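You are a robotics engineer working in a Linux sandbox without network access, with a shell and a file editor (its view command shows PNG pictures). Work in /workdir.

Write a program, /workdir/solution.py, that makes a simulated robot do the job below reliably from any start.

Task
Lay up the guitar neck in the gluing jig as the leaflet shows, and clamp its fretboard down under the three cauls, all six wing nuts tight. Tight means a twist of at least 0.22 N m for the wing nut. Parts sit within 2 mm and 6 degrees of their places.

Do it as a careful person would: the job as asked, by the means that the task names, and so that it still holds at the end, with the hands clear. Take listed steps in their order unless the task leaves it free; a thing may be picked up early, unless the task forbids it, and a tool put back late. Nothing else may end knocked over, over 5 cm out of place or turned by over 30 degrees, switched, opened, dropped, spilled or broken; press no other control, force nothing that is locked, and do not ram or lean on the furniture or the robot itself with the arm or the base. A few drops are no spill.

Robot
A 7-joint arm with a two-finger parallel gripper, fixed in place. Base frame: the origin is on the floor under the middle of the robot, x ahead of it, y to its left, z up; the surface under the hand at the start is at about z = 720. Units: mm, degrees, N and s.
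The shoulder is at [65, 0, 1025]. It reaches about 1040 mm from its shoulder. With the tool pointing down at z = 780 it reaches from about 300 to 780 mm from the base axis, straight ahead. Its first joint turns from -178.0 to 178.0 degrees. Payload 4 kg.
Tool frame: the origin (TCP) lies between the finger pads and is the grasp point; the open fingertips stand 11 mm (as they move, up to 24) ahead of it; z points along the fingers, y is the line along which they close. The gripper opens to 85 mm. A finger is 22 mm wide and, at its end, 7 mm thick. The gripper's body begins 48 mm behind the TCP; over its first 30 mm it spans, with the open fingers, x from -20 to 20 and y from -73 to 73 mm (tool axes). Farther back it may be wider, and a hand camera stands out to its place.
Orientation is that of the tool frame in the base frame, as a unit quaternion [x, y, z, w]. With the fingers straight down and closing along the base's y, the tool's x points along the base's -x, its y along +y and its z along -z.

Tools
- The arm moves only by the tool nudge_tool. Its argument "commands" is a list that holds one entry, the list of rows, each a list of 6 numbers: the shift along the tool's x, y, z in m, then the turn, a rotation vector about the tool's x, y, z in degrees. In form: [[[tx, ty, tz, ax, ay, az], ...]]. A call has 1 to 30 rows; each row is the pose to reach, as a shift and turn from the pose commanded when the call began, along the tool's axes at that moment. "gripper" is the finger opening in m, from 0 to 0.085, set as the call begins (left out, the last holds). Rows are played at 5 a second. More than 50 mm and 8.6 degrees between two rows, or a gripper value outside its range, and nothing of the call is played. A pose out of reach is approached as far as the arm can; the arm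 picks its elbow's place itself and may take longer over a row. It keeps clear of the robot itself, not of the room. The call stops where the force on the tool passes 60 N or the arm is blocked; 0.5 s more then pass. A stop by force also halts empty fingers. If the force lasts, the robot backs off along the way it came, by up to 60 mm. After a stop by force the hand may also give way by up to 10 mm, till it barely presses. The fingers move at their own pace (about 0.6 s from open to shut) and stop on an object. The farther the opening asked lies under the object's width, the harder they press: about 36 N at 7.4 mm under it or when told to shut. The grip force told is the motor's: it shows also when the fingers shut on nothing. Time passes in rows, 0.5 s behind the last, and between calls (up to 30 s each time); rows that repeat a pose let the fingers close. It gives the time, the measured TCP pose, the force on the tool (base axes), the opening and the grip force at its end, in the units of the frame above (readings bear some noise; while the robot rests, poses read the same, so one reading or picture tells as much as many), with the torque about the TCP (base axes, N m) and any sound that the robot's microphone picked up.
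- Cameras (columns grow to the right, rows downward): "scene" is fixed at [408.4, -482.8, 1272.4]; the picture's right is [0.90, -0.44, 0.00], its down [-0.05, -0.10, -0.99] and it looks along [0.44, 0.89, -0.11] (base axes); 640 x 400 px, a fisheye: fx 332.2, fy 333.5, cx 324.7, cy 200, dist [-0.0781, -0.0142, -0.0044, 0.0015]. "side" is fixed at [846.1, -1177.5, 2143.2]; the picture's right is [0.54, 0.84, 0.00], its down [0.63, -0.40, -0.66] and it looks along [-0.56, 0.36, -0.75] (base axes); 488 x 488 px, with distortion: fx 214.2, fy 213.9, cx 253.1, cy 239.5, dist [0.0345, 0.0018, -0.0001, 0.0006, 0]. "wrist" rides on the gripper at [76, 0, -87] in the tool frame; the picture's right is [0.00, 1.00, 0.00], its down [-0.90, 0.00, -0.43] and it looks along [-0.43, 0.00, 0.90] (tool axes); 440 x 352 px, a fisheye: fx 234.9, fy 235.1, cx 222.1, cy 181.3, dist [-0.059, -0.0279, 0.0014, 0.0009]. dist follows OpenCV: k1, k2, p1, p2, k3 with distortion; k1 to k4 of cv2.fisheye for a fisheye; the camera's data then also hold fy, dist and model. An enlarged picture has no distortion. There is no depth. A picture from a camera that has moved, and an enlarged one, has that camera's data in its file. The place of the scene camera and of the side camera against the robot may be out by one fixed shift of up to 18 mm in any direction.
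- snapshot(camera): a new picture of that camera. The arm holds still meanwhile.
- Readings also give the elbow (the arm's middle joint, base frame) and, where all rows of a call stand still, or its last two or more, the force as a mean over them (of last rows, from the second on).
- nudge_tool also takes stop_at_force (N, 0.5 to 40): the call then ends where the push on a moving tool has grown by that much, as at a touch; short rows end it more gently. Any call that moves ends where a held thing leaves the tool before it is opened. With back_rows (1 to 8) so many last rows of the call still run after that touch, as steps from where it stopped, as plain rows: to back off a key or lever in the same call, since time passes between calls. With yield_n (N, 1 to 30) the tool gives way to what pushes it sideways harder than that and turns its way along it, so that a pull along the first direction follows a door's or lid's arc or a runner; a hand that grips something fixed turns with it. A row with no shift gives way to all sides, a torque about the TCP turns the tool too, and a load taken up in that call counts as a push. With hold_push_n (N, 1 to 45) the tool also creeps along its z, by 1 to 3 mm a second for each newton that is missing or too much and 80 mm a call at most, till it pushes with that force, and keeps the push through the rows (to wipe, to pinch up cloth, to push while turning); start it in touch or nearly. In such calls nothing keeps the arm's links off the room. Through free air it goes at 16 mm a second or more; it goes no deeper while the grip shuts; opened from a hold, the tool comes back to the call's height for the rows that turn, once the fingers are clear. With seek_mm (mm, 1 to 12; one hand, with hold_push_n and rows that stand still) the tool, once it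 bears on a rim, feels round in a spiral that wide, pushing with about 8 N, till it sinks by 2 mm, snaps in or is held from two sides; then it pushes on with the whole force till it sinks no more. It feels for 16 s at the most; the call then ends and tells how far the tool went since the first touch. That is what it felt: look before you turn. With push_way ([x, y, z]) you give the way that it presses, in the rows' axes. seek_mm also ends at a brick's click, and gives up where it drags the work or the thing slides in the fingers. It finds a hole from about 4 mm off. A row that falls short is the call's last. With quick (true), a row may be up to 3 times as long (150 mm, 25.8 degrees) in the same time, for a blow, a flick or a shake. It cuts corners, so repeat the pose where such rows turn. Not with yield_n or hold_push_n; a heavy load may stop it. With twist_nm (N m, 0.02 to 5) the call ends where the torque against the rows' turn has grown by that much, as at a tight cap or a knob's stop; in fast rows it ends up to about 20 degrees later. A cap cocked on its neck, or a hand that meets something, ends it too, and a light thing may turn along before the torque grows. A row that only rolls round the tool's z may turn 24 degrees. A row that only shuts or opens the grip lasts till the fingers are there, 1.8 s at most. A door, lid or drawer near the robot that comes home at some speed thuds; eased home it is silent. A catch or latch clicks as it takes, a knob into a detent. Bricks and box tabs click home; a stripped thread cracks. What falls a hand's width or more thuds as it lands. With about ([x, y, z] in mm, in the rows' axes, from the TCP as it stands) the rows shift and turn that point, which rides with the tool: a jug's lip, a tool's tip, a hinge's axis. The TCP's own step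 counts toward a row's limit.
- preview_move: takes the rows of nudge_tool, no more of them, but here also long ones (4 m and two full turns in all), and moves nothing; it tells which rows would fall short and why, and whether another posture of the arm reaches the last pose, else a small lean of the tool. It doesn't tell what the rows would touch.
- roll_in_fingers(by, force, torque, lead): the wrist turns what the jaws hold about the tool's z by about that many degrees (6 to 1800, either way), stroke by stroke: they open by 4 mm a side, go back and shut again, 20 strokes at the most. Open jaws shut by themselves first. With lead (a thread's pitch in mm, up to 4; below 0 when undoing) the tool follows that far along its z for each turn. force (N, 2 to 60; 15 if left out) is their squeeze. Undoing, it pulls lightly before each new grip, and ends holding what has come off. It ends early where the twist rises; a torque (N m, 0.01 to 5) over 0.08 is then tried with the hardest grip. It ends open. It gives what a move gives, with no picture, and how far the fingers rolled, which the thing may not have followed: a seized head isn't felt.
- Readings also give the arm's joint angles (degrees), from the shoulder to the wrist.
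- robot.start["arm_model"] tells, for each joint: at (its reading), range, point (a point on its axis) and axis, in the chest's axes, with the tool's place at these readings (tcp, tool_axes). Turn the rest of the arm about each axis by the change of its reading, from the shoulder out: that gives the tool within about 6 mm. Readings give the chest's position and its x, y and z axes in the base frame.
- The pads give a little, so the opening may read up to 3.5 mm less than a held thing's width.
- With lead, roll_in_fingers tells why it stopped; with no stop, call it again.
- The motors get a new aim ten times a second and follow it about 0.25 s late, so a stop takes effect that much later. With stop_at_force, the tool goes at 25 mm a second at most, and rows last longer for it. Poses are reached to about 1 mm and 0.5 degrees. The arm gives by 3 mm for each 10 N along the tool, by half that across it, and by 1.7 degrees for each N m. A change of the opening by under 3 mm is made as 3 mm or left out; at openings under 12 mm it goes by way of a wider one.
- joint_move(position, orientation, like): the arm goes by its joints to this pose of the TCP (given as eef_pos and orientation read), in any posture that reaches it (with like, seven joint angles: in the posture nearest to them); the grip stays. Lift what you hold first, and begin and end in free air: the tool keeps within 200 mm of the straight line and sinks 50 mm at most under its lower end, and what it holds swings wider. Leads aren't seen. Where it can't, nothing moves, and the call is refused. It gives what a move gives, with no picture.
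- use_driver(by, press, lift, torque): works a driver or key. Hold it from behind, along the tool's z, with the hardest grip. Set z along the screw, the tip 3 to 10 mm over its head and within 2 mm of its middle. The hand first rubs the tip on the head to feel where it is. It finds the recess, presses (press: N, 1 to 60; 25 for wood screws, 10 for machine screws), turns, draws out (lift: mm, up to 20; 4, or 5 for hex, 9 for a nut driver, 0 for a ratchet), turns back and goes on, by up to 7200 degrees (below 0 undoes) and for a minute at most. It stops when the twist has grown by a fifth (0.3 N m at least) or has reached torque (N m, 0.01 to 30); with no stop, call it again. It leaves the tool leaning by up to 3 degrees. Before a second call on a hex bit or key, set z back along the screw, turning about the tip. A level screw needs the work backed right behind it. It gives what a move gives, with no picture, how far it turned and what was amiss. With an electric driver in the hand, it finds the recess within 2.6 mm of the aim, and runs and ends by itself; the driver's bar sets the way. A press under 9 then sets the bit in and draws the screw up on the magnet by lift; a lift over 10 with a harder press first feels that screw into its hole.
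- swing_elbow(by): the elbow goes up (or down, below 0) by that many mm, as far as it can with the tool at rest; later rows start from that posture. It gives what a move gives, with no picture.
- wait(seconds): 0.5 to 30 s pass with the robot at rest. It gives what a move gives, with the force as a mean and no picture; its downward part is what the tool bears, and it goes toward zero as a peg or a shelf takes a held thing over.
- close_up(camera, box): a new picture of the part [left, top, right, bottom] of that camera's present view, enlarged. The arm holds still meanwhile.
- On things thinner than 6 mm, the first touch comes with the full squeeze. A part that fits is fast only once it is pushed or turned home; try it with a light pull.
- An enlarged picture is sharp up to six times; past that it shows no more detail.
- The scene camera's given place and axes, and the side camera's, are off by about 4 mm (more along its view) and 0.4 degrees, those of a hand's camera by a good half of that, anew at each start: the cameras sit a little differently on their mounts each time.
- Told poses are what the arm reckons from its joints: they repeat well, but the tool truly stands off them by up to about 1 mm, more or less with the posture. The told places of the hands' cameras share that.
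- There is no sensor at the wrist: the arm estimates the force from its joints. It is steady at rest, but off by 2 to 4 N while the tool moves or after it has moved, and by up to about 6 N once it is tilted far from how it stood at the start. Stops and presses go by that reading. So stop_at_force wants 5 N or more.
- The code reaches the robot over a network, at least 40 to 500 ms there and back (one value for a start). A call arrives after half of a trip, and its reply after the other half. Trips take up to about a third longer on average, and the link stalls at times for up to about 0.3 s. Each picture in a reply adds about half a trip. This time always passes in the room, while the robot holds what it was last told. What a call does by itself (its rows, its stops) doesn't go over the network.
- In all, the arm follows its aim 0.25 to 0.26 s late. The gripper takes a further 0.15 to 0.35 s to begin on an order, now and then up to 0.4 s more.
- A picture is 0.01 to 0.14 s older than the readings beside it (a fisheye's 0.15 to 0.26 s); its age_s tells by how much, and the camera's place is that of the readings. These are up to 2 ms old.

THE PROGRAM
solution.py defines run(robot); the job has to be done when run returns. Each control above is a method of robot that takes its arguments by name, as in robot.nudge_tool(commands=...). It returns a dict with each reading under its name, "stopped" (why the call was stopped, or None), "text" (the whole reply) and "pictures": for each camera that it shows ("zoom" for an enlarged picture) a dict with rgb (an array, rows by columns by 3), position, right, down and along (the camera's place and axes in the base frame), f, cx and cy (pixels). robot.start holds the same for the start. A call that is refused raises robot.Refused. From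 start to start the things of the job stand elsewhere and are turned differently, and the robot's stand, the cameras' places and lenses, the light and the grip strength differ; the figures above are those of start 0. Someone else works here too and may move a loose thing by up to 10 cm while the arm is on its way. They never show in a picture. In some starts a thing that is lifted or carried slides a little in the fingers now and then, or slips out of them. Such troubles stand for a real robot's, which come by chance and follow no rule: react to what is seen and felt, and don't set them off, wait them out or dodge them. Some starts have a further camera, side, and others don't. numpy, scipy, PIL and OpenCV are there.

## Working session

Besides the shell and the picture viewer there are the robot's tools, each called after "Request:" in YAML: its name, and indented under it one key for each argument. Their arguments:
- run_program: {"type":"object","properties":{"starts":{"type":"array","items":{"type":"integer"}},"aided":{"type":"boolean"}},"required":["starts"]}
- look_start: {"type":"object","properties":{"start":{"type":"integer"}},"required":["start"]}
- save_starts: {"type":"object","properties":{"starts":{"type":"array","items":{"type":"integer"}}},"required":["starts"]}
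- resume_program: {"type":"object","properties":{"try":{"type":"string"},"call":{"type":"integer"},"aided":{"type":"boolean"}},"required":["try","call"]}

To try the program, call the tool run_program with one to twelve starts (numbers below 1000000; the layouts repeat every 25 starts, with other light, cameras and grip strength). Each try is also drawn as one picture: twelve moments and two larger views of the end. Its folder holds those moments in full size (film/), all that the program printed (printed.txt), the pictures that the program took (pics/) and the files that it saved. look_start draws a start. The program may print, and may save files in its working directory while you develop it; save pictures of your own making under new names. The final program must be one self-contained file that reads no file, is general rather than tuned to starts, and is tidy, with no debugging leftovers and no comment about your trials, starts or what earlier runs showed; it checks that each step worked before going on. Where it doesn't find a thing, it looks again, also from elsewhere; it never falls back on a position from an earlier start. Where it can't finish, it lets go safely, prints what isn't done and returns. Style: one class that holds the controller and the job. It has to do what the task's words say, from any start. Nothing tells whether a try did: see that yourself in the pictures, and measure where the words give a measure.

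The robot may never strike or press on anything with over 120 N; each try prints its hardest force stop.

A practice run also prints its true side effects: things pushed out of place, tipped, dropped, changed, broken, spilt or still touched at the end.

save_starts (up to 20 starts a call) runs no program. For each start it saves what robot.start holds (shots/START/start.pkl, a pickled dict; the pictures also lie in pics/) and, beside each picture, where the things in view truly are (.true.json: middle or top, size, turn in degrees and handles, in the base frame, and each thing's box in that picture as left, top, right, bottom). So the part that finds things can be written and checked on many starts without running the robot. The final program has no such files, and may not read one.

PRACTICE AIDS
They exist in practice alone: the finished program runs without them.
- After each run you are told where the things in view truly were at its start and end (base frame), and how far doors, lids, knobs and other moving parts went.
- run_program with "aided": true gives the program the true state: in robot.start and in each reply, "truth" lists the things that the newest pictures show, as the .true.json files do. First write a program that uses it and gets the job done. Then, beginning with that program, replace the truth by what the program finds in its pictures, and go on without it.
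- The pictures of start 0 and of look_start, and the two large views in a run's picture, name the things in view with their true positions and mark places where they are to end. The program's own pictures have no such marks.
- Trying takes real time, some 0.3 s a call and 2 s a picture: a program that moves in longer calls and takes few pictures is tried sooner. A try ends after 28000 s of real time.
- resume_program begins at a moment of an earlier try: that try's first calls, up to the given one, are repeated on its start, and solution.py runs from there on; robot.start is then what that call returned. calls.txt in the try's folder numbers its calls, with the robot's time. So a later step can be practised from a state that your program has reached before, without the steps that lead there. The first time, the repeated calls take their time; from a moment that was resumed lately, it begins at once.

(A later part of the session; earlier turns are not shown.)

```bash
cd /workdir; cut -c1-150 runs/072_start163/log.txt; grep -n "'gripper': 0.0}\|stop_at_force': 12" runs/072_start163/moves.txt | tail -12 | cut -c1-210; echo; grep -B3 -A3 "60 N\|passed" runs/072_start150/moves.txt | cut -c1-330; sed -n 8,24p runs/072_start150/log.txt | cut -c1-150; for s in 154 156; do grep -B4 -A2 "did not shut" runs/072_start$s/log.txt | cut -c1-120; done
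```

```text
== measure_up call 26 t=64.7
  [50] settle truss rod at [ -65.9 -164.2   12.9] tilt 1 share 0.95 score 0.84
Trouble: let truss rod go at [  1.  -0. 102.].
   feel 9.3 9.3 8.1
Trouble: the truss rod does not sit in its place.
  [109] settle truss rod at [-0.9  8.3 53.7] tilt 1 share 0.96 score 0.76
Trouble: the fingers did not shut on the truss rod.
  [139] settle truss rod at [ 0.1  8.4 50.9] tilt 1 share 0.96 score 0.79
Trouble: the fingers did not shut on the truss rod.
== lay_bar call 144 t=352.9
FAILED
21:21 54.3 nudge_tool {'commands': 17, 'gripper': 0.0} p [99.8, 0.2, 80.6] F [-2.5, 0.7, 0.8] T [-0.03, -0.36, -0.04] gap 0.0 23.0 [-9, 51, 1, 73, -1, 55, 10] None []
24:24 60.9 nudge_tool {'commands': 10, 'gripper': 0.0} p [-99.9, -0.2, 79.6] F [-2.1, 3.5, -1.0] T [-0.55, -0.22, -0.12] gap 0.0 23.6 [11, 52, 2, 73, -2, 56, -9] None []
53:53 135.2 nudge_tool {'commands': 6, 'stop_at_force': 12} p [-88.5, -163.6, 36.7] F [-0.9, 1.1, 0.7] T [-0.06, -0.25, -0.02] gap 20.2 0.2 [10, 43, -12, 108, 28, 36, 47] None ['mean force: [-0.87, 1.12, 0.66]'
54:54 136.5 nudge_tool {'commands': 1, 'gripper': 0.0} p [-88.5, -163.4, 36.9] F [-0.7, 1.3, 0.7] T [-0.12, -0.26, -0.01] gap 6.1 28.5 [10, 43, -12, 108, 28, 36, 47] None ['mean force: [-0.82, 1.17, 0.76]']
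75:75 195.8 nudge_tool {'commands': 17, 'gripper': 0.0} p [-169.7, 0.5, 80.4] F [-0.2, -0.4, -0.5] T [0.02, 0.04, 0.08] gap 0.0 22.9 [22, 54, 12, 68, -11, 59, -9] None []
78:78 201.7 nudge_tool {'commands': 8, 'gripper': 0.0} p [6.1, -0.2, 79.7] F [0.4, 2.7, -0.8] T [-0.43, 0.01, -0.09] gap 0.0 22.8 [5, 51, 10, 76, -10, 55, 7] None []
81:81 207.5 nudge_tool {'commands': 8, 'gripper': 0.0} p [181.0, -0.1, 79.7] F [-0.2, -1.5, -0.6] T [0.19, -0.12, -0.03] gap 0.0 23.6 [-12, 54, 9, 68, -9, 59, 22] None []
112:112 279.1 nudge_tool {'commands': 6, 'stop_at_force': 12} p [33.5, 9.9, 76.3] F [-0.8, 0.8, -1.4] T [-0.12, -0.08, -0.05] gap 20.5 0.1 [-6, 52, -7, 72, 6, 56, 90] None ['mean force: [-0.8, 0.91, -1.44]']
113:113 280.7 nudge_tool {'commands': 1, 'gripper': 0.0} p [33.7, 10.0, 76.5] F [0.6, 0.8, -1.0] T [-0.11, 0.16, -0.14] gap 0.0 21.2 [-6, 52, -6, 72, 6, 56, 90] None ['mean force: [0.22, 0.83, -1.17]']
143:143 351.7 nudge_tool {'commands': 6, 'stop_at_force': 12} p [34.6, 8.5, 74.0] F [0.5, 2.1, -0.3] T [-0.26, 0.1, 0.1] gap 20.5 0.1 [6, 53, 19, 73, -18, 57, -74] None ['mean force: [0.5, 2.14, -0.5]']
144:144 352.9 nudge_tool {'commands': 1, 'gripper': 0.0} p [34.6, 8.6, 74.2] F [-0.1, 1.1, -0.5] T [-0.12, 0.02, 0.13] gap 0.0 22.1 [6, 53, 19, 73, -18, 57, -73] None ['mean force: [-0.06, 1.3, -0.51]']

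231 515.7 nudge_tool {'commands': 16, 'gripper': np.float64(0.024247438704378767)} p [-75.6, -93.6, 53.8] F [0.2, -1.6, 1.8] T [0.09, -0.41, 0.0] gap 24.1 0.1 [44, 74, -23, 41, 15, 102, 75] None []
232 close_up {'camera': 'wrist', 'box': [117, 92, 329, 304]}
233 518.2 nudge_tool {'commands': 6, 'stop_at_force': 12} p [-75.3, -106.6, 32.9] F [2.1, 0.6, 3.7] T [0.09, -0.12, -0.12] gap 24.1 0.1 [44, 74, -23, 47, 15, 97, 75] None ['mean force: [1.98, 0.56, 3.53]']
234 519.4 nudge_tool {'commands': 1, 'gripper': np.float64(0.0001830544326692962)} p [-75.6, -106.7, 36.6] F [1.7, 0.6, 5.5] T [-0.09, -0.2, -0.15] gap 4.8 40.8 [44, 73, -23, 47, 15, 97, 74] stopped in row 1: the force on the tool passed its limit at 60 N (the readings are from after the stop); the commanded pose is now the meas
235 520.9 nudge_tool {'commands': 4} p [-75.6, -107.6, 59.5] F [2.1, -0.8, 0.5] T [-0.04, -0.06, -0.26] gap 4.8 40.7 [43, 72, -23, 47, 14, 99, 74] None ['stops so far: 1, the hardest at 60 N']
236 527.6 nudge_tool {'commands': 30} p [-74.1, -110.5, 62.6] F [0.8, -0.3, 0.3] T [-0.19, 0.02, -0.07] gap 4.8 40.5 [63, 47, 18, 91, -18, 50, -83] None ['stops so far: 1, the hardest at 60 N']
237 528.7 nudge_tool {'commands': 2} p [-74.4, -110.4, 63.0] F [0.0, 0.1, -0.7] T [-0.15, 0.03, -0.2] gap 4.8 40.8 [64, 47, 18, 91, -18, 51, -84] None ['stops so far: 1, the hardest at 60 N']
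238 531.4 nudge_tool {'commands': 10, 'stop_at_force': 18.0} p [-75.0, -109.7, 41.8] F [-0.9, -0.6, 4.4] T [0.05, -0.21, -0.12] gap 4.8 40.5 [63, 49, 18, 91, -18, 48, -83] None ['mean force: [-0.79, -0.58, 4.52]', 'stops so far: 1, the hardest at 60 N']
239 532.4 nudge_tool {'commands': 2} p [-75.0, -109.7, 41.8] F [0.1, -0.7, 1.5] T [0.11, -0.12, -0.01] gap 4.8 40.6 [63, 49, 18, 91, -18, 48, -83] None ['stops so far: 1, the hardest at 60 N']
240 533.7 nudge_tool {'commands': 1, 'gripper': 0.016800000000000002} p [-75.0, -109.7, 41.8] F [0.3, -0.8, 1.4] T [0.13, -0.12, -0.02] gap 16.8 0.0 [63, 49, 18, 91, -18, 48, -83] None ['mean force: [0.17, -0.73, 1.4]', 'stops so far: 1, the hardest at 60 N']
241 535.2 nudge_tool {'commands': 4} p [-74.9, -109.8, 76.5] F [0.8, 0.6, -0.3] T [-0.14, 0.03, -0.17] gap 16.8 0.0 [64, 45, 19, 90, -17, 52, -84] None ['stops so far: 1, the hardest at 60 N']
242 539.1 nudge_tool {'commands': 16, 'gripper': 0.085} p [94.8, -168.8, 127.0] F [-0.7, 0.9, 1.2] T [-0.14, -0.14, -0.15] gap 85.1 0.0 [25, 28, -7, 114, 2, 29, 12] None ['stops so far: 1, the hardest at 60 N']
243 close_up {'camera': 'wrist', 'box': [149, 43, 297, 191]}
244 541.4 nudge_tool {'commands': 6, 'gripper': 0.085} p [95.2, -122.8, 141.0] F [-0.7, 1.5, 1.5] T [-0.41, -0.38, -0.16] gap 85.1 0.0 [33, 43, -2, 80, 4, 69, 8] None ['mean force: [-0.61, 1.14, 1.8]', 'stops so far: 1, the hardest at 60 N']
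245 close_up {'camera': 'wrist', 'box': [149, 43, 297, 191]}
246 544.6 nudge_tool {'commands': 11, 'gripper': 0.085} p [-245.9, -169.6, 128.3] F [3.8, 0.5, 1.4] T [-0.13, 0.5, 0.06] gap 85.1 0.1 [78, 33, 0, 103, 9, 36, -40] None ['stops so far: 1, the hardest at 60 N']
247 close_up {'camera': 'wrist', 'box': [150, 43, 297, 190]}
248 549.2 nudge_tool {'commands': 10, 'gripper': 0.085} p [-245.3, -162.1, 107.4] F [0.6, 0.5, 1.0] T [-0.16, 0.23, -0.12] gap 85.1 0.1 [75, 37, -19, 125, 106, 37, -142] None ['stops so far: 1, the hardest at 60 N']
249 close_up {'camera': 'wrist', 'box': [150, 105, 297, 252]}
250 555.2 nudge_tool {'commands': 21, 'gripper': np.float64(0.018900004249568347)} p [-53.6, -110.1, 71.8] F [-0.7, 1.6, 0.3] T [-0.4, -0.12, -0.13] gap 19.3 0.0 [23, 53, -49, 95, 47, 55, 46] None ['stops so far: 1, the hardest at 60 N']
251 557.6 swing_elbow {'by': 200} p [-53.8, -110.1, 72.3] F [-0.3, 0.4, 0.0] T [-0.14, -0.13, -0.05] gap 19.3 0.0 [45, 43, -8, 96, 8, 42, 78] None ['out of reach, approached as far as the arm can: row 1', 'stops so far: 1, the hardest at 60 N']
252 close_up {'camera': 'wrist', 'box': [120, 91, 326, 296]}
253 560.3 nudge_tool {'commands': 6, 'stop_at_force': 12} p [-53.7, -110.3, 40.3] F [0.9, -0.3, 2.3] T [-0.14, -0.03, -0.03] gap 19.3 0.1 [46, 46, -8, 97, 9, 38, 77] None ['mean force: [0.9, -0.43, 2.22]', 'stops so far: 1, the hardest at 60 N']
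254 561.6 nudge_tool {'commands': 1, 'gripper': 0.0} p [-53.7, -110.4, 40.3] F [0.6, -0.6, 2.3] T [-0.08, -0.04, -0.04] gap 4.5 40.5 [46, 46, -8, 97, 9, 38, 77] None ['mean force: [0.69, -0.44, 2.23]', 'stops so far: 1, the hardest at 60 N']
255 563.1 nudge_tool {'commands': 4} p [-54.2, -109.2, 65.4] F [1.0, -0.3, -0.7] T [-0.08, 0.02, -0.19] gap 4.5 40.2 [45, 44, -9, 96, 9, 41, 77] None ['stops so far: 1, the hardest at 60 N']
256 566.2 nudge_tool {'commands': 12} p [26.4, 13.8, 79.8] F [-0.4, 0.8, 1.5] T [-0.18, -0.16, -0.04] gap 4.5 40.5 [36, 56, -10, 65, 7, 60, 90] None ['stops so far: 1, the hardest at 60 N']
257 572.4 nudge_tool {'commands': 28, 'stop_at_force': 25} p [26.3, 14.1, 70.8] F [-0.9, -1.0, 2.5] T [-0.21, -0.03, -0.13] gap 4.8 40.7 [36, 56, -10, 65, 7, 60, 90] None ['stops so far: 1, the hardest at 60 N']
258 574.3 nudge_tool {'commands': 6, 'stop_at_force': 25} p [32.9, 14.0, 71.1] F [-3.4, 2.2, 1.9] T [-0.18, -0.12, -0.12] gap 4.5 40.5 [35, 56, -11, 65, 7, 60, 90] None ['stops so far: 1, the hardest at 60 N']
259 580.6 nudge_tool {'commands': 28, 'stop_at_force': 25} p [30.5, 13.8, 64.6] F [0.7, -1.6, 0.8] T [0.03, -0.05, -0.12] gap 4.5 40.6 [38, 56, -8, 66, 6, 58, 90] None ['stops so far: 1, the hardest at 60 N']
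260 582.0 nudge_tool {'commands': 1, 'gripper': 0.0165} p [30.4, 13.8, 64.7] F [1.0, -0.3, 0.0] T [0.06, -0.03, -0.04] gap 16.8 0.0 [38, 56, -8, 66, 6, 58, 90] None ['mean force: [0.96, -0.84, 0.24]', 'stops so far: 1, the hardest at 60 N']
261 583.5 nudge_tool {'commands': 4} p [30.5, 14.3, 99.2] F [0.2, -1.2, -0.9] T [0.12, -0.11, -0.03] gap 16.8 0.0 [37, 54, -8, 64, 6, 63, 90] None ['stops so far: 1, the hardest at 60 N']
262 587.4 nudge_tool {'commands': 16, 'gripper': 0.0} p [-165.2, 13.4, 79.7] F [1.3, -0.7, 0.8] T [-0.11, 0.17, 0.05] gap 0.0 35.2 [65, 57, 13, 60, -12, 64, -8] None ['stops so far: 1, the hardest at 60 N']
263 589.5 nudge_tool {'commands': 7, 'stop_at_force': 18.0} p [-165.2, 13.8, 64.0] F [-0.2, -1.3, 8.5] T [-0.22, -0.06, 0.04] gap 0.0 35.4 [65, 59, 13, 61, -12, 62, -8] None ['mean force: [-0.22, -1.56, 8.62]', 'stops so far: 1, the hardest at 60 N']
264 590.8 nudge_tool {'commands': 3} p [-164.3, 13.6, 80.3] F [0.8, -0.9, 0.2] T [-0.02, 0.1, -0.08] gap 0.0 34.9 [65, 57, 13, 60, -12, 64, -8] None ['stops so far: 1, the hardest at 60 N']
265 593.2 nudge_tool {'commands': 9, 'gripper': 0.0} p [10.1, 14.5, 80.4] F [0.0, 0.2, -0.1] T [-0.05, -0.07, -0.06] gap 0.0 35.4 [49, 55, 12, 66, -11, 60, 9] None ['stops so far: 1, the hardest at 60 N']
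266 595.3 nudge_tool {'commands': 7, 'stop_at_force': 18.0} p [9.9, 13.8, 64.2] F [-1.7, -1.8, 7.5] T [-0.27, 0.04, -0.03] gap 0.0 35.2 [49, 56, 12, 67, -12, 58, 9] None ['mean force: [-1.71, -1.8, 7.44]', 'stops so far: 1, the hardest at 60 N']
267 596.6 nudge_tool {'commands': 3} p [9.9, 13.7, 80.3] F [-0.5, -0.3, -1.5] T [0.01, -0.09, -0.18] gap 0.0 35.4 [49, 55, 12, 66, -11, 60, 8] None ['stops so far: 1, the hardest at 60 N']
268 599.1 nudge_tool {'commands': 9, 'gripper': 0.0} p [184.7, 14.1, 80.7] F [0.5, -0.5, 0.7] T [0.07, -0.11, -0.16] gap 0.0 34.9 [33, 58, 12, 58, -11, 65, 24] None ['stops so far: 1, the hardest at 60 N']
269 601.2 nudge_tool {'commands': 7, 'stop_at_force': 18.0} p [184.7, 14.1, 64.5] F [-2.2, -1.7, 7.6] T [-0.1, 0.02, -0.16] gap 0.0 35.6 [33, 60, 12, 58, -11, 63, 24] None ['mean force: [-2.04, -1.51, 7.49]', 'stops so far: 1, the hardest at 60 N']
270 602.4 nudge_tool {'commands': 3} p [185.4, 14.1, 80.4] F [-0.2, 1.8, -0.2] T [-0.48, -0.1, -0.1] gap 0.0 35.8 [33, 58, 12, 58, -11, 65, 24] None ['stops so far: 1, the hardest at 60 N']
271 606.5 nudge_tool {'commands': 16, 'gripper': 0.085} p [-218.1, -328.9, 136.5] F [2.1, 1.2, -0.1] T [-0.31, 0.23, -0.05] gap 84.8 0.2 [92, 22, 12, 121, -7, 38, -30] None ['mean force: [1.12, 1.4, -0.1]', 'stops so far: 1, the hardest at 60 N']
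272 close_up {'camera': 'wrist', 'box': [149, 43, 297, 191]}
273 608.5 nudge_tool {'commands': 5, 'gripper': 0.085} p [-218.4, -302.9, 142.7] F [1.2, 0.0, 0.7] T [0.04, -0.05, -0.15] gap 84.8 0.1 [82, 29, 9, 108, -12, 55, -20] None ['mean force: [0.78, 0.08, 0.41]', 'stops so far: 1, the hardest at 60 N']
274 close_up {'camera': 'wrist', 'box': [151, 43, 298, 191]}
275 611.7 nudge_tool {'commands': 11, 'gripper': 0.085} p [122.7, -324.8, 136.7] F [-0.3, 0.1, 1.4] T [-0.11, -0.14, 0.02] gap 84.8 0.0 [35, 18, 18, 129, -10, 35, 37] None ['mean force: [0.03, 0.42, 0.96]', 'stops so far: 1, the hardest at 60 N']
276 close_up {'camera': 'wrist', 'box': [149, 42, 297, 190]}
277 613.7 nudge_tool {'commands': 5, 'gripper': 0.085} p [121.7, -298.5, 142.7] F [-1.1, -0.1, 1.4] T [-0.02, -0.35, -0.05] gap 84.8 0.0 [41, 26, 20, 115, -5, 52, 27] None ['mean force: [-1.41, -0.11, 1.41]', 'stops so far: 1, the hardest at 60 N']
278 close_up {'camera': 'wrist', 'box': [149, 43, 296, 191]}
279 617.0 nudge_tool {'commands': 10, 'gripper': 0.085} p [290.0, -68.9, 240.9] F [-1.0, 0.1, -0.2] T [-0.15, -0.28, -0.07] gap 84.8 0.1 [22, 38, 16, 69, -17, 66, 42] None ['mean force: [-0.61, 0.09, -0.03]', 'stops so far: 1, the hardest at 60 N']
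280 close_up {'camera': 'wrist', 'box': [111, 6, 334, 229]}
281 620.1 nudge_tool {'commands': 10, 'gripper': 0.085} p [9.8, -69.2, 241.6] F [0.7, -1.0, -1.9] T [0.21, -0.04, -0.02] gap 84.8 0.0 [54, 27, 17, 88, -11, 56, 10] None ['mean force: [0.46, -0.85, -1.29]', 'stops so far: 1, the hardest at 60 N']
282 close_up {'camera': 'wrist', 'box': [112, 6, 334, 229]}
283 622.9 nudge_tool {'commands': 9, 'gripper': 0.085} p [-250.1, -68.6, 240.9] F [1.7, -0.1, -0.6] T [-0.11, 0.2, -0.06] gap 84.8 0.0 [82, 35, 18, 75, -7, 62, -20] None ['mean force: [1.14, -0.06, -0.64]', 'stops so far: 1, the hardest at 60 N']
284 close_up {'camera': 'wrist', 'box': [111, 6, 334, 229]}
285 625.7 nudge_tool {'commands': 9, 'gripper': 0.085} p [-510.3, -41.4, 229.6] F [0.4, -0.2, -0.2] T [-0.08, 0.04, -0.12] gap 84.8 0.1 [102, 57, 22, 39, -1, 68, -47] None ['mean force: [-0.09, 0.25, 0.31]', 'stops so far: 1, the hardest at 60 N']
286 close_up {'camera': 'wrist', 'box': [111, 68, 333, 291]}
287 628.9 nudge_tool {'commands': 11, 'gripper': 0.085} p [-462.9, -236.2, 242.2] F [0.9, 1.9, 0.9] T [-0.36, 0.1, -0.06] gap 84.8 0.0 [98, 34, 3, 76, -2, 60, 2] None ['mean force: [0.69, 1.65, 0.75]', 'stops so far: 1, the hardest at 60 N']
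288 close_up {'camera': 'wrist', 'box': [111, 7, 333, 229]}
289 632.5 nudge_tool {'commands': 10, 'gripper': 0.085} p [-249.7, -258.9, 241.6] F [-1.0, 1.7, -1.0] T [-0.35, -0.14, -0.17] gap 84.8 0.0 [89, 15, 5, 107, 7, 51, -44] None ['mean force: [-0.73, 1.21, -0.87]', 'stops so far: 1, the hardest at 60 N']
290 close_up {'camera': 'wrist', 'box': [111, 6, 334, 229]}
291 635.3 nudge_tool {'commands': 9, 'gripper': 0.085} p [10.1, -218.3, 248.2] F [-0.6, 0.7, 0.9] T [-0.2, -0.16, -0.07] gap 84.8 0.0 [53, 15, 13, 105, -4, 61, 6] None ['mean force: [-0.72, 0.75, 0.69]', 'stops so far: 1, the hardest at 60 N']
292 close_up {'camera': 'wrist', 'box': [111, 6, 334, 228]}
293 638.3 nudge_tool {'commands': 10, 'gripper': 0.085} p [290.2, -259.6, 241.3] F [-0.5, 1.5, -0.1] T [-0.25, -0.13, -0.06] gap 84.8 0.0 [15, 20, 22, 101, -18, 55, 59] None ['mean force: [-0.47, 1.11, -0.12]', 'stops so far: 1, the hardest at 60 N']
294 close_up {'camera': 'wrist', 'box': [111, 5, 334, 228]}
295 close_up {'camera': 'wrist', 'box': [111, 5, 334, 228]}
296 close_up {'camera': 'wrist', 'box': [111, 5, 334, 228]}
297 659.3 nudge_tool {'commands': 16, 'gripper': 0.085} p [-246.2, -188.5, 128.3] F [-0.4, 0.2, 0.6] T [-0.07, -0.03, -0.05] gap 84.8 0.0 [90, 32, 16, 106, -6, 34, -28] None ['stops so far: 1, the hardest at 60 N']
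298 close_up {'camera': 'wrist', 'box': [149, 43, 297, 191]}
299 664.1 nudge_tool {'commands': 9, 'gripper': 0.085} p [-245.8, -226.9, 98.2] F [-0.8, 0.8, 0.3] T [-0.25, -0.09, -0.16] gap 84.8 0.0 [77, 35, -23, 129, 98, 37, -141] None ['stops so far: 1, the hardest at 60 N']
300 close_up {'camera': 'wrist', 'box': [149, 43, 296, 190]}
301 667.5 nudge_tool {'commands': 11, 'gripper': 0.085} p [93.8, -188.3, 128.4] F [0.6, 0.9, 1.0] T [-0.2, 0.16, -0.2] gap 84.8 0.1 [-10, 41, -60, 116, 53, 43, -35] None ['stops so far: 1, the hardest at 60 N']
302 670.2 swing_elbow {'by': 200} p [93.5, -188.7, 128.4] F [-0.8, -1.1, -0.1] T [0.08, -0.09, -0.12] gap 84.8 0.1 [20, 26, -13, 117, 7, 28, 8] None ['out of reach, approached as far as the arm can: row 1', 'stops so far: 1, the hardest at 60 N']
< truncated lines 97-123 >
...p {'camera': 'wrist', 'box': [111, 6, 334, 229]}
330 716.9 nudge_tool {'commands': 10, 'gripper': 0.085} p [290.3, -258.9, 241.3] F [0.3, -0.3, -1.1] T [-0.02, -0.04, -0.05] gap 85.1 0.0 [7, 19, 10, 101, -13, 54, 55] None ['mean force: [0.33, -0.43, -0.83]', 'stops so far: 1, the hardest at 60 N']
331 close_up {'camera': 'wrist', 'box': [111, 5, 334, 228]}
332 737.6 nudge_tool {'commands': 17, 'gripper': 0.0} p [-165.2, -14.2, 80.1] F [0.1, 0.3, 2.0] T [-0.02, -0.09, -0.03] gap 0.0 30.5 [65, 54, 9, 68, -9, 59, -10] None ['stops so far: 1, the hardest at 60 N']
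333 739.6 nudge_tool {'commands': 7, 'stop_at_force': 18.0} p [-164.9, -12.8, 73.1] F [-0.5, -1.3, 1.1] T [0.09, -0.19, -0.03] gap 0.0 29.9 [65, 54, 9, 68, -9, 58, -10] stopped in row 7: the force on the tool changed by as much as was asked; the commanded pose now lies on the row's line, as far along as the tool got ['mean force
334 740.9 nudge_tool {'commands': 3} p [-165.5, -13.0, 92.5] F [-0.1, 0.3, -0.1] T [-0.18, -0.07, -0.06] gap 0.0 30.0 [65, 53, 9, 68, -8, 60, -10] None ['stops so far: 1, the hardest at 60 N']
335 743.1 nudge_tool {'commands': 8, 'gripper': 0.0} p [10.4, -13.9, 80.3] F [0.6, -1.0, 0.4] T [0.08, -0.01, -0.03] gap 0.0 30.3 [47, 51, 7, 74, -7, 55, 6] None ['stops so far: 1, the hardest at 60 N']
336 745.2 nudge_tool {'commands': 7, 'stop_at_force': 18.0} p [10.6, -13.5, 68.3] F [-2.2, -3.0, 14.5] T [-0.25, 0.13, 0.0] gap 0.0 30.5 [48, 52, 9, 74, -9, 54, 8] None ['mean force: [-2.17, -3.08, 14.44]', 'stops so far: 1, the hardest at 60 N']
337 746.5 nudge_tool {'commands': 3} p [10.1, -13.9, 80.1] F [1.7, -0.2, -0.6] T [-0.09, 0.14, -0.03] gap 0.0 30.2 [48, 51, 9, 74, -8, 55, 7] None ['stops so far: 1, the hardest at 60 N']
338 749.0 nudge_tool {'commands': 9, 'gripper': 0.0} p [184.9, -13.9, 80.1] F [-2.1, 0.4, -0.2] T [-0.09, -0.42, -0.04] gap 0.0 30.1 [31, 55, 8, 66, -7, 60, 22] None ['stops so far: 1, the hardest at 60 N']
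339 751.0 nudge_tool {'commands': 7, 'stop_at_force': 18.0} p [185.0, -13.7, 64.4] F [-1.6, -1.1, 7.6] T [-0.23, 0.03, 0.0] gap 0.0 30.6 [30, 56, 7, 66, -7, 58, 22] None ['mean force: [-1.55, -1.23, 7.56]', 'stops so far: 1, the hardest at 60 N']
340 752.3 nudge_tool {'commands': 3} p [184.7, -13.7, 80.5] F [-1.1, -0.3, -0.2] T [-0.22, -0.23, 0.01] gap 0.0 30.1 [31, 55, 7, 66, -7, 60, 22] None ['stops so far: 1, the hardest at 60 N']
341 755.4 nudge_tool {'commands': 12, 'gripper': 0.0} p [-165.1, -14.0, 89.4] F [-1.4, -0.7, 0.2] T [0.01, -0.28, 0.03] gap 0.0 30.3 [65, 53, 9, 67, -8, 60, -10] None ['stops so far: 1, the hardest at 60 N']
342 757.5 nudge_tool {'commands': 7, 'stop_at_force': 18.0} p [-165.5, -13.6, 73.0] F [1.4, -3.5, 7.3] T [0.12, 0.15, 0.0] gap 0.0 30.5 [65, 54, 9, 68, -8, 58, -10] None ['mean force: [1.27, -3.39, 7.14]', 'stops so far: 1, the hardest at 60 N']
343 759.5 nudge_tool {'commands': 7, 'stop_at_force': 15} p [-153.3, -14.0, 68.8] F [1.0, 0.8, -1.1] T [-0.21, 0.09, -0.01] gap 0.0 30.9 [64, 54, 9, 69, -8, 58, -9] None ['stops so far: 1, the hardest at 60 N']
344 760.8 nudge_tool {'commands': 3} p [-153.2, -13.8, 89.2] F [0.9, -0.9, -2.0] T [0.06, 0.08, -0.17] gap 0.0 30.2 [64, 53, 9, 68, -8, 60, -9] None ['stops so far: 1, the hardest at 60 N']
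345 761.9 nudge_tool {'commands': 2, 'gripper': 0.0} p [-164.9, -14.6, 79.5] F [0.3, 0.7, 0.1] T [-0.26, -0.02, -0.06] gap 0.0 30.6 [65, 54, 9, 68, -8, 59, -10] None ['stops so far: 1, the hardest at 60 N']
346 764.0 nudge_tool {'commands': 7, 'stop_at_force': 18.0} p [-164.8, -13.6, 64.1] F [-0.8, -3.2, 6.9] T [-0.01, 0.11, 0.04] gap 0.0 31.0 [64, 55, 9, 68, -8, 57, -10] None ['mean force: [-0.97, -3.36, 6.9]', 'stops so far: 1, the hardest at 60 N']
347 765.2 nudge_tool {'commands': 3} p [-164.7, -13.8, 80.1] F [0.2, -0.4, -2.1] T [-0.1, -0.05, -0.18] gap 0.0 30.8 [64, 54, 9, 68, -8, 59, -10] None ['stops so far: 1, the hardest at 60 N']
348 767.7 nudge_tool {'commands': 9, 'gripper': 0.0} p [10.0, -13.7, 80.0] F [0.1, 0.3, 0.6] T [-0.13, -0.15, -0.08] gap 0.0 30.2 [48, 51, 8, 74, -8, 56, 7] None ['stops so far: 1, the hardest at 60 N']
349 769.8 nudge_tool {'commands': 7, 'stop_at_force': 18.0} p [10.1, -13.7, 64.2] F [-0.8, -2.4, 6.7] T [-0.08, 0.05, 0.03] gap 0.0 30.5 [48, 52, 8, 74, -8, 54, 7] None ['mean force: [-0.86, -2.25, 6.51]', 'stops so far: 1, the hardest at 60 N']
350 771.1 nudge_tool {'commands': 3} p [9.8, -13.7, 80.1] F [1.4, -0.2, -2.4] T [-0.04, 0.11, -0.03] gap 0.0 31.3 [48, 51, 8, 74, -8, 55, 7] None ['stops so far: 1, the hardest at 60 N']
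351 773.5 nudge_tool {'commands': 9, 'gripper': 0.0} p [185.6, -14.4, 80.2] F [-0.7, -0.1, 0.4] T [-0.18, -0.3, -0.04] gap 0.0 30.3 [31, 55, 9, 66, -8, 60, 23] None ['stops so far: 1, the hardest at 60 N']
352 775.6 nudge_tool {'commands': 7, 'stop_at_force': 18.0} p [184.9, -13.9, 64.5] F [-2.1, -1.0, 7.8] T [-0.24, 0.01, -0.15] gap 0.0 30.6 [31, 56, 8, 66, -8, 58, 23] None ['mean force: [-2.0, -0.97, 7.65]', 'stops so far: 1, the hardest at 60 N']
353 776.9 nudge_tool {'commands': 3} p [184.8, -14.3, 80.4] F [0.5, 0.0, -2.0] T [0.0, 0.01, 0.02] gap 0.0 30.8 [31, 55, 8, 66, -8, 60, 23] None ['stops so far: 1, the hardest at 60 N']
354 781.9 nudge_tool {'commands': 17, 'gripper': 0.085} p [-285.3, -278.7, 125.4] F [0.3, 0.2, 0.3] T [-0.1, -0.08, -0.04] gap 84.8 0.0 [92, 28, 1, 114, 13, 32, -57] None ['stops so far: 1, the hardest at 60 N']
355 close_up {'camera': 'wrist', 'box': [149, 43, 297, 191]}
356 784.3 nudge_tool {'commands': 7, 'gripper': 0.085} p [-285.0, -232.6, 139.4] F [0.8, -0.7, 0.2] T [-0.06, -0.06, -0.05] gap 84.8 0.0 [72, 40, -9, 88, -1, 63, -34] None ['mean force: [0.68, -0.61, 0.22]', 'stops so far: 1, the hardest at 60 N']
357 close_up {'camera': 'wrist', 'box': [150, 43, 297, 191]}
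358 787.9 nudge_tool {'commands': 13, 'gripper': 0.085} p [132.8, -258.8, 134.2] F [-0.8, 0.2, -0.9] T [-0.09, -0.27, -0.02] gap 84.8 0.0 [20, 24, -4, 117, 2, 38, 20] None ['stops so far: 1, the hardest at 60 N']
359 close_up {'camera': 'wrist', 'box': [149, 43, 297, 190]}
360 789.9 nudge_tool {'commands': 5, 'gripper': 0.085} p [132.5, -232.9, 140.1] F [-0.6, -0.3, -0.1] T [-0.04, -0.28, -0.07] gap 84.8 0.1 [26, 32, -2, 101, 5, 58, 14] None ['mean force: [-0.36, -0.5, 0.48]', 'stops so far: 1, the hardest at 60 N']
361 close_up {'camera': 'wrist', 'box': [150, 42, 297, 190]}
362 795.1 nudge_tool {'commands': 16, 'gripper': np.float64(0.06481049423833779)} p [-54.9, -220.0, 61.5] F [0.5, -0.5, 0.4] T [-0.08, -0.09, -0.08] gap 64.7 0.2 [63, 35, 14, 118, -17, 29, -81] None ['stops so far: 1, the hardest at 60 N']
363 close_up {'camera': 'wrist', 'box': [120, 91, 326, 297]}
364 797.8 nudge_tool {'commands': 6, 'stop_at_force': 12} p [-55.2, -220.6, 30.1] F [0.6, 0.3, 1.0] T [-0.07, -0.07, 0.08] gap 64.7 0.0 [61, 39, 12, 119, -19, 23, -80] None ['mean force: [0.57, 0.05, 0.93]', 'stops so far: 1, the hardest at 60 N']
365 799.1 nudge_tool {'commands': 1, 'gripper': np.float64(0.04081045751538818)} p [-55.1, -220.5, 30.3] F [0.7, 0.2, 1.8] T [-0.1, -0.1, 0.07] gap 50.7 39.5 [61, 39, 12, 119, -19, 23, -80] None ['mean force: [0.69, 0.19, 1.27]', 'stops so far: 1, the hardest at 60 N']
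366 800.6 nudge_tool {'commands': 4} p [-55.1, -220.6, 55.3] F [-0.7, -1.3, -2.9] T [0.15, -0.2, -0.02] gap 50.7 38.9 [63, 36, 14, 119, -18, 28, -81] None ['stops so far: 1, the hardest at 60 N']
367 804.1 nudge_tool {'commands': 14} p [28.2, 0.5, 94.1] F [0.1, -0.4, -0.1] T [-0.08, -0.05, -0.1] gap 50.7 39.3 [50, 52, 16, 70, -15, 60, -77] None ['stops so far: 1, the hardest at 60 N']
368 805.3 nudge_tool {'commands': 1, 'gripper': 0.0627} p [27.8, 0.3, 93.7] F [0.6, -0.9, 0.2] T [0.04, 0.02, -0.09] gap 62.7 0.1 [50, 52, 16, 70, -15, 60, -77] None ['mean force: [0.34, -0.86, 0.01]', 'stops so far: 1, the hardest at 60 N']
369 806.6 nudge_tool {'commands': 3} p [27.8, 0.1, 93.6] F [0.4, -0.9, 0.2] T [0.03, 0.01, -0.09] gap 62.7 0.1 [50, 52, 16, 70, -15, 60, -77] None ['mean force: [0.47, -0.9, 0.27]', 'stops so far: 1, the hardest at 60 N']
370 807.9 nudge_tool {'commands': 1, 'gripper': 0.0727} p [27.8, 0.1, 93.6] F [0.4, -0.8, 0.4] T [0.03, 0.01, -0.09] gap 72.8 0.2 [50, 52, 16, 70, -15, 60, -77] None ['mean force: [0.47, -0.92, 0.28]', 'stops so far: 1, the hardest at 60 N']
371 809.5 nudge_tool {'commands': 5} p [28.8, 0.0, 133.6] F [0.1, 1.5, -1.7] T [-0.34, -0.05, -0.07] gap 72.8 0.0 [50, 49, 17, 68, -14, 65, -77] None ['stops so far: 1, the hardest at 60 N']
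372 813.2 nudge_tool {'commands': 15, 'gripper': 0.085} p [289.6, -69.2, 240.7] F [-1.4, 0.6, 0.5] T [-0.18, -0.26, -0.2] gap 85.1 0.1 [10, 38, -6, 68, -2, 65, 31] None ['mean force: [-0.9, 0.82, 0.57]', 'stops so far: 1, the hardest at 60 N']
373 close_up {'camera': 'wrist', 'box': [111, 5, 335, 228]}
374 816.3 nudge_tool {'commands': 10, 'gripper': 0.085} p [9.3, -69.4, 241.5] F [-0.2, 0.7, -0.6] T [-0.36, -0.05, -0.03] gap 85.1 0.1 [39, 28, -6, 88, 3, 55, -1] None ['mean force: [-0.12, 1.13, -0.31]', 'stops so far: 1, the hardest at 60 N']
375 close_up {'camera': 'wrist', 'box': [111, 5, 334, 228]}
376 819.1 nudge_tool {'commands': 9, 'gripper': 0.085} p [-250.2, -69.7, 240.9] F [0.8, -0.5, -0.1] T [-0.11, 0.13, -0.14] gap 85.1 0.1 [69, 35, -6, 74, 9, 62, -32] None ['mean force: [0.58, 0.2, 0.42]', 'stops so far: 1, the hardest at 60 N']
377 close_up {'camera': 'wrist', 'box': [111, 5, 334, 228]}
378 821.9 nudge_tool {'commands': 9, 'gripper': 0.085} p [-511.0, -42.0, 229.6] F [0.8, 1.0, -0.6] T [-0.29, 0.14, -0.21] gap 85.1 0.1 [95, 56, 2, 39, 19, 69, -54] None ['mean force: [0.1, 0.97, -0.66]', 'stops so far: 1, the hardest at 60 N']
379 close_up {'camera': 'wrist', 'box': [112, 67, 335, 290]}
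380 825.1 nudge_tool {'commands': 11, 'gripper': 0.085} p [-463.1, -235.9, 241.5] F [-0.4, 0.6, -0.4] T [-0.23, -0.17, -0.01] gap 85.1 0.0 [85, 36, -20, 75, 14, 61, -10] None ['mean force: [-0.11, 0.25, -0.63]', 'stops so far: 1, the hardest at 60 N']
381 close_up {'camera': 'wrist', 'box': [111, 7, 333, 229]}
382 828.1 nudge_tool {'commands': 10, 'gripper': 0.085} p [-250.4, -259.4, 240.8] F [0.0, 0.6, -0.7] T [-0.15, -0.1, -0.11] gap 85.1 0.0 [80, 16, -6, 106, 11, 51, -48] None ['mean force: [0.27, 0.51, -0.69]', 'stops so far: 1, the hardest at 60 N']
383 close_up {'camera': 'wrist', 'box': [111, 6, 334, 229]}
384 830.9 nudge_tool {'commands': 9, 'gripper': 0.085} p [10.3, -217.4, 248.4] F [-0.4, 1.1, -0.7] T [-0.31, -0.13, -0.12] gap 85.1 0.0 [47, 15, 5, 105, -2, 61, 4] None ['mean force: [-0.19, 0.54, -0.53]', 'stops so far: 1, the hardest at 60 N']
385 close_up {'camera': 'wrist', 'box': [111, 7, 333, 229]}
386 833.9 nudge_tool {'commands': 10, 'gripper': 0.085} p [290.1, -259.2, 241.2] F [-0.5, 1.5, 0.0] T [-0.3, 0.0, -0.15] gap 85.1 0.0 [8, 19, 12, 101, -14, 54, 56] None ['mean force: [-0.81, 0.51, -0.4]', 'stops so far: 1, the hardest at 60 N']
387 close_up {'camera': 'wrist', 'box': [111, 5, 334, 228]}
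388 close_up {'camera': 'wrist', 'box': [111, 5, 334, 228]}
389 852.6 nudge_tool {'commands': 17, 'gripper': 0.0} p [-194.9, 0.1, 86.0] F [0.8, -0.3, 0.1] T [-0.1, 0.04, -0.11] gap 0.0 33.3 [68, 56, 12, 62, -11, 63, -11] None ['stops so far: 1, the hardest at 60 N']
390 854.7 nudge_tool {'commands': 7, 'stop_at_force': 18.0} p [-194.7, 0.2, 69.9] F [0.1, -2.0, 6.7] T [-0.33, -0.09, -0.05] gap 0.0 34.2 [68, 57, 12, 62, -11, 62, -11] None ['mean force: [0.12, -1.82, 6.56]', 'stops so far: 1, the hardest at 60 N']
391 856.0 nudge_tool {'commands': 3} p [-194.6, -0.1, 86.4] F [0.1, 0.2, -1.4] T [-0.04, 0.03, -0.08] gap 0.0 33.9 [68, 56, 12, 62, -11, 63, -11] None ['stops so far: 1, the hardest at 60 N']
392 859.5 nudge_tool {'commands': 14, 'gripper': 0.0} p [209.5, -0.1, 86.2] F [-1.4, 0.2, 0.8] T [-0.11, -0.47, -0.1] gap 0.0 33.5 [30, 57, 10, 59, -10, 64, 25] None ['stops so far: 1, the hardest at 60 N']
393 861.5 nudge_tool {'commands': 7, 'stop_at_force': 18.0} p [209.5, 0.3, 70.2] F [-2.1, -1.3, 7.1] T [-0.08, -0.03, 0.06] gap 0.0 34.3 [30, 58, 10, 60, -10, 63, 25] None ['mean force: [-2.09, -1.42, 7.01]', 'stops so far: 1, the hardest at 60 N']
394 862.8 nudge_tool {'commands': 3} p [209.3, 0.2, 86.2] F [0.0, -0.7, -1.5] T [-0.02, -0.04, -0.04] gap 0.0 33.8 [30, 57, 10, 59, -10, 64, 25] None ['stops so far: 1, the hardest at 60 N']
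395 863.9 nudge_tool {'commands': 1, 'gripper': 0.01} p [209.3, 0.2, 86.1] F [0.2, -0.7, -1.2] T [-0.03, -0.03, -0.04] gap 10.1 0.0 [30, 57, 10, 59, -10, 64, 25] None ['mean force: [0.05, -0.7, -1.3]', 'stops so far: 1, the hardest at 60 N']
396 865.6 nudge_tool {'commands': 5} p [210.3, 0.5, 126.9] F [1.3, 0.9, -1.3] T [-0.2, -0.01, -0.1] gap 10.1 0.1 [30, 55, 10, 57, -9, 69, 25] None ['stops so far: 1, the hardest at 60 N']
397 868.2 nudge_tool {'commands': 10, 'gripper': 0.085} p [0.0, -86.9, 340.4] F [-1.9, -0.2, -0.9] T [0.0, -0.32, -0.19] gap 85.1 0.1 [52, 15, 11, 89, -4, 58, 4] None ['mean force: [-1.91, -0.33, -0.75]', 'stops so far: 1, the hardest at 60 N']
398 870.0 nudge_tool {'commands': 5, 'gripper': 0.085} p [0.1, -119.3, 271.2] F [0.5, 1.1, -1.2] T [-0.3, 0.05, -0.15] gap 85.1 0.1 [51, 19, 10, 95, -4, 56, 5] None ['mean force: [0.62, 0.78, -1.38]', 'stops so far: 1, the hardest at 60 N']
399 close_up {'camera': 'wrist', 'box': [79, 0, 366, 287]}
   short 0.31 bite 6.3 pitch 0.9
   feel -0.3 0.3 0.2
== lay_bar call 133 t=307.1
  [142] settle carbon strip at [-74.8 -96.2  12.3] tilt 0 share 0.90 score 0.64
Trouble: let carbon strip go at [ -8.  -4. 101.].
  [177] settle carbon strip at [-8.9  4.1 41.7] tilt 90 share 0.95 score 0.86
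  [196] settle carbon strip at [ -75.7 -112.2   13.5] tilt 90 share 0.87 score 0.77
Trouble: the fingers did not shut on the carbon strip.
  [230] settle carbon strip at [ -75.3 -119.6   13.9] tilt 90 share 0.81 score 0.76
  [249] settle carbon strip at [ -73.7 -110.5   16.6] tilt 0 share 0.88 score 0.64
   along 4 1.14
   short 0.12 bite 5.9 pitch 1.1
   feel -0.2 -0.0 0.3
== lay_bar call 270 t=602.4
  [278] settle carbon strip at [ -81.7 -293.9   -5.3] tilt 0 share 0.51 score 0.21
  [305] settle carbon strip at [ -75.1 -130.    12.2] tilt 0 share 0.91 score 0.64
Trouble: let carbon strip go at [  4. -14. 102.].
Trouble: let fretboard go at [ 8. -0. 75.].
   feel 50.5
Trouble: the fretboard does not sit in its place.
  [281] settle fretboard at [ 9.8  0.2 48.8] tilt 1 share 0.89 score 0.72
Trouble: the fingers did not shut on the fretboard.
  [312] settle fretboard at [ 9.7 -2.6 45.5] tilt 0 share 0.93 score 0.63
   feel 46.0
Trouble: let fretboard go at [ 8.  0. 75.].
   feel 51.0
Trouble: the fretboard does not sit in its place.
  [300] settle fretboard at [10.5 -1.9 47.9] tilt 0 share 0.80 score 0.70
Trouble: the fingers did not shut on the fretboard.
  [330] settle fretboard at [10.3 -6.8 45.5] tilt 0 share 0.90 score 0.68
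   feel 46.2
```

```bash
cd /workdir && cp dev/final_4.py solution.py && wc solution.py && ls dev dev/src* | head -80 && cat dev/build.sh
```

```text
 1856 12263 97566 solution.py
dev:
base.py
build.sh
cal.pkl
data.py
ed.py
exp_a.py
exp_b.py
exp_c.py
exp_d.py
exp_data.py
exp_e.py
exp_f.py
exp_g.py
exp_h.py
exp_i.py
exp_j.py
exp_k.py
exp_l.py
exp_m.py
exp_n.py
exp_o.py
fin.py
final_1.py
final_2.py
final_3.py
final_4.py
geo.py
harness.py
lay.py
mkstate.py
mont.py
mv.sh
off.py
p61.py
p62.py
p63.py
p64.py
p65.py
p66.py
p67.py
p68.py
pics.py
pk.py
src_final_2
src_final_4
state.py
t1.py
t10.py
t11.py
t12.py
t13.py
t14.py
t15.py
t16.py
t17.py
t18.py
t19.py
t2.py
t20.py
t21.py
t22.py
t23.py
t24.py
t25.py
t26.py
t27.py
t28.py
t29.py
t3.py
t30.py
t31.py
t32.py
t33.py
t34.py
t35.py
t36.py
t37.py
t38.py
t39.py
#!/bin/bash
# build.sh [experiment]  -> solution.py
cd /workdir
if [ -z "$1" ]; then cat src/*.py | grep -v "print('   " > solution.py; else cat src/*.py dev/harness.py dev/state.py dev/$1.py > solution.py; fi
python3 -m py_compile solution.py; wc -l solution.py
```

```bash
cd /workdir && ls && ls -d */067* 067* 2>/dev/null | head -20; python3 -m py_compile solution.py && echo compiles; echo "long lines: $(awk 'length>120' solution.py | wc -l)"; echo "--- imports / file use / aids"; grep -nE "^(import|from) |open\(|pickle|truth|imwrite|imread|np\.(load|save)" solution.py; echo "--- classes"; grep -nE "^class |^def run" solution.py; echo "--- prints"; grep -n "print(" solution.py; echo "--- words about trials"; grep -niE "\b(trial|debug|todo|earlier run|start [0-9]+)\b" solution.py
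```

```text
__pycache__
dev
pics
runs
scan
shots
solution.py
src
start0
runs/067_start186
runs/067_start187
runs/067_start188
runs/067_start189
runs/067_start190
runs/067_start191
runs/067_start192
runs/067_start193
runs/067_start194
runs/067_start195
runs/067_start196
runs/067_start197
compiles
long lines: 0
--- imports / file use / aids
7:from contextlib import suppress
8:from functools import lru_cache, partial
9:from itertools import product
10:from types import SimpleNamespace
12:import cv2
13:import numpy as np
14:from scipy import ndimage
15:from scipy.spatial.transform import Rotation
--- classes
499:class Trouble(Exception):
503:class NeckJob:
1855:def run(robot):
--- prints
1836:                print(f'Trouble: {trouble}.')
1850:            print('Not done: ' + ', '.join(name for name, *_ in steps) + '.')
1852:            print('The neck is laid up, and all six wing nuts are tight.')
--- words about trials
814:            def misses(trial, found=found):
816:                    (((to_pixels(view.picture, apply(place(trial[:-1], view), points)) - edges.points)
817:                      * edges.normals).sum(axis=1) + trial[-1]) / edges.scale for view, points, edges in found])
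```

```bash
cd /workdir && md5sum solution.py dev/final_4.py && find . -name "*.py" -size +80k -not -path "./dev/*" -not -name solution.py 2>/dev/null | head; find . -name "solution*.py" -not -path "./solution.py" 2>/dev/null | tail -30 | xargs -r md5sum
```

```text
dbf9538757f275e079e29bbda988c5ea  solution.py
dbf9538757f275e079e29bbda988c5ea  dev/final_4.py
737abc8e52db63ec2cd2d7c6b5d481c2  ./runs/017_start3/solution.py
fe13e61ebf2925bd8300bbb9eb20c397  ./runs/037_start51/solution.py
1b7b2bfeeeb4352871c5abcaec689834  ./runs/036_start53/solution.py
1c6be91d17ad61c4490f084843a774d6  ./runs/015_start3/solution.py
6a55446109f0a9c2e06b2115db9461e3  ./runs/031_start25/solution.py
47b99fd7619aa13d87fc460f48ae644d  ./runs/059_start19/solution.py
30faba25d4a66508e8d1c804f5dfa493  ./runs/071_start192/solution.py
2bc974db9f8a0cb907c6cebf5fbc5e5b  ./runs/070_start192/solution.py
366e9801b34011f5468c4233cd79fcc9  ./runs/010_start8/solution.py
b60e8a07b612f4fd968b86b044ec6e62  ./runs/025_start0/solution.py
883308d3ac59d6227bd9a8fc221d132f  ./runs/060_start155/solution.py
e736e14c808cae77f0e6161656f3a2b0  ./runs/072_start168/solution.py
1b7b2bfeeeb4352871c5abcaec689834  ./runs/036_start52/solution.py
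e736e14c808cae77f0e6161656f3a2b0  ./runs/072_start156/solution.py
363cb7b7d88da3d19d5b80ed8156cf58  ./runs/047_start23/solution.py
7369aedf304f260ee8c3fc8077975810  ./runs/024_start0/solution.py
9015f559f8a03885aec68f9529435a74  ./runs/062_start163/solution.py
9015f559f8a03885aec68f9529435a74  ./runs/062_start162/solution.py
363cb7b7d88da3d19d5b80ed8156cf58  ./runs/047_start21/solution.py
dbf9538757f275e079e29bbda988c5ea  ./runs/067_start187/solution.py
883308d3ac59d6227bd9a8fc221d132f  ./runs/060_start154/solution.py
e736e14c808cae77f0e6161656f3a2b0  ./runs/072_start163/solution.py
5dd371903f658e48f73bbe4e3e5fc98b  ./runs/019_start3/solution.py
3da63cc18e2155fc130456fab6493bdd  ./runs/013_start0/solution.py
1b7b2bfeeeb4352871c5abcaec689834  ./runs/036_start51/solution.py
5e44f3d8087a74a4af8e6b720ec8951f  ./runs/026_start11/solution.py
9015f559f8a03885aec68f9529435a74  ./runs/062_start168/solution.py
1b7b2bfeeeb4352871c5abcaec689834  ./runs/036_start54/solution.py
363cb7b7d88da3d19d5b80ed8156cf58  ./runs/047_start14/solution.py
02cd3ac7ff61b1a82cc562d3f9ab720e  ./runs/032_start25/solution.py
```

```bash
cd /workdir && for d in runs/067_start*; do echo "== $d $(md5sum < $d/solution.py | cut -c1-8)"; cut -c1-160 $d/printed.txt | head -12; done; ls -d runs/06[89]* runs/07* | tr '\n' ' '
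```

```text
== runs/067_start186 dbf95387
Trouble: the wing nut is no longer where it was.
Trouble: the wing nut slipped out of the fingers.
Trouble: the wing nut slipped out of the fingers.
The neck is laid up, and all six wing nuts are tight.
== runs/067_start187 dbf95387
Trouble: the truss rod slipped out of the fingers.
The neck is laid up, and all six wing nuts are tight.
== runs/067_start188 dbf95387
Trouble: the wing nut is no longer where it was.
The neck is laid up, and all six wing nuts are tight.
== runs/067_start189 dbf95387
Trouble: the fretboard slipped out of the fingers.
Trouble: the wing nut slipped out of the fingers.
Trouble: the fingers slid off a wing nut.
Trouble: the wing nut slipped out of the fingers.
The neck is laid up, and all six wing nuts are tight.
== runs/067_start190 dbf95387
The neck is laid up, and all six wing nuts are tight.
== runs/067_start191 dbf95387
The neck is laid up, and all six wing nuts are tight.
== runs/067_start192 dbf95387
Trouble: the truss rod slipped out of the fingers.
Trouble: the fingers did not shut on the truss rod.
Trouble: the fingers did not shut on the truss rod.
Trouble: the fingers did not shut on the truss rod.
Trouble: the fingers did not shut on the truss rod.
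Trouble: the fingers did not shut on the truss rod.
Trouble: the fingers did not shut on the truss rod.
Trouble: the truss rod does not come to lie well.
Not done: the truss rod, a carbon strip, a carbon strip, the fretboard, the bone nut, a caul, a caul, a caul, a wing nut, a wing nut, tightening a pair of wing 
== runs/067_start193 dbf95387
Trouble: the wing nut is no longer where it was.
The neck is laid up, and all six wing nuts are tight.
== runs/067_start194 dbf95387
The neck is laid up, and all six wing nuts are tight.
== runs/067_start195 dbf95387
Trouble: the wing nut is no longer where it was.
The neck is laid up, and all six wing nuts are tight.
== runs/067_start196 dbf95387
The neck is laid up, and all six wing nuts are tight.
== runs/067_start197 dbf95387
Trouble: the wing nut is no longer where it was.
The neck is laid up, and all six wing nuts are tight.
runs/068_start192 runs/069_start192 runs/070_start192 runs/071_start192 runs/072_start150 runs/072_start152 runs/072_start154 runs/072_start156 runs/072_start158 runs/072_start162 runs/072_start163 runs/072_start164 runs/072_start166 runs/072_start168 
```

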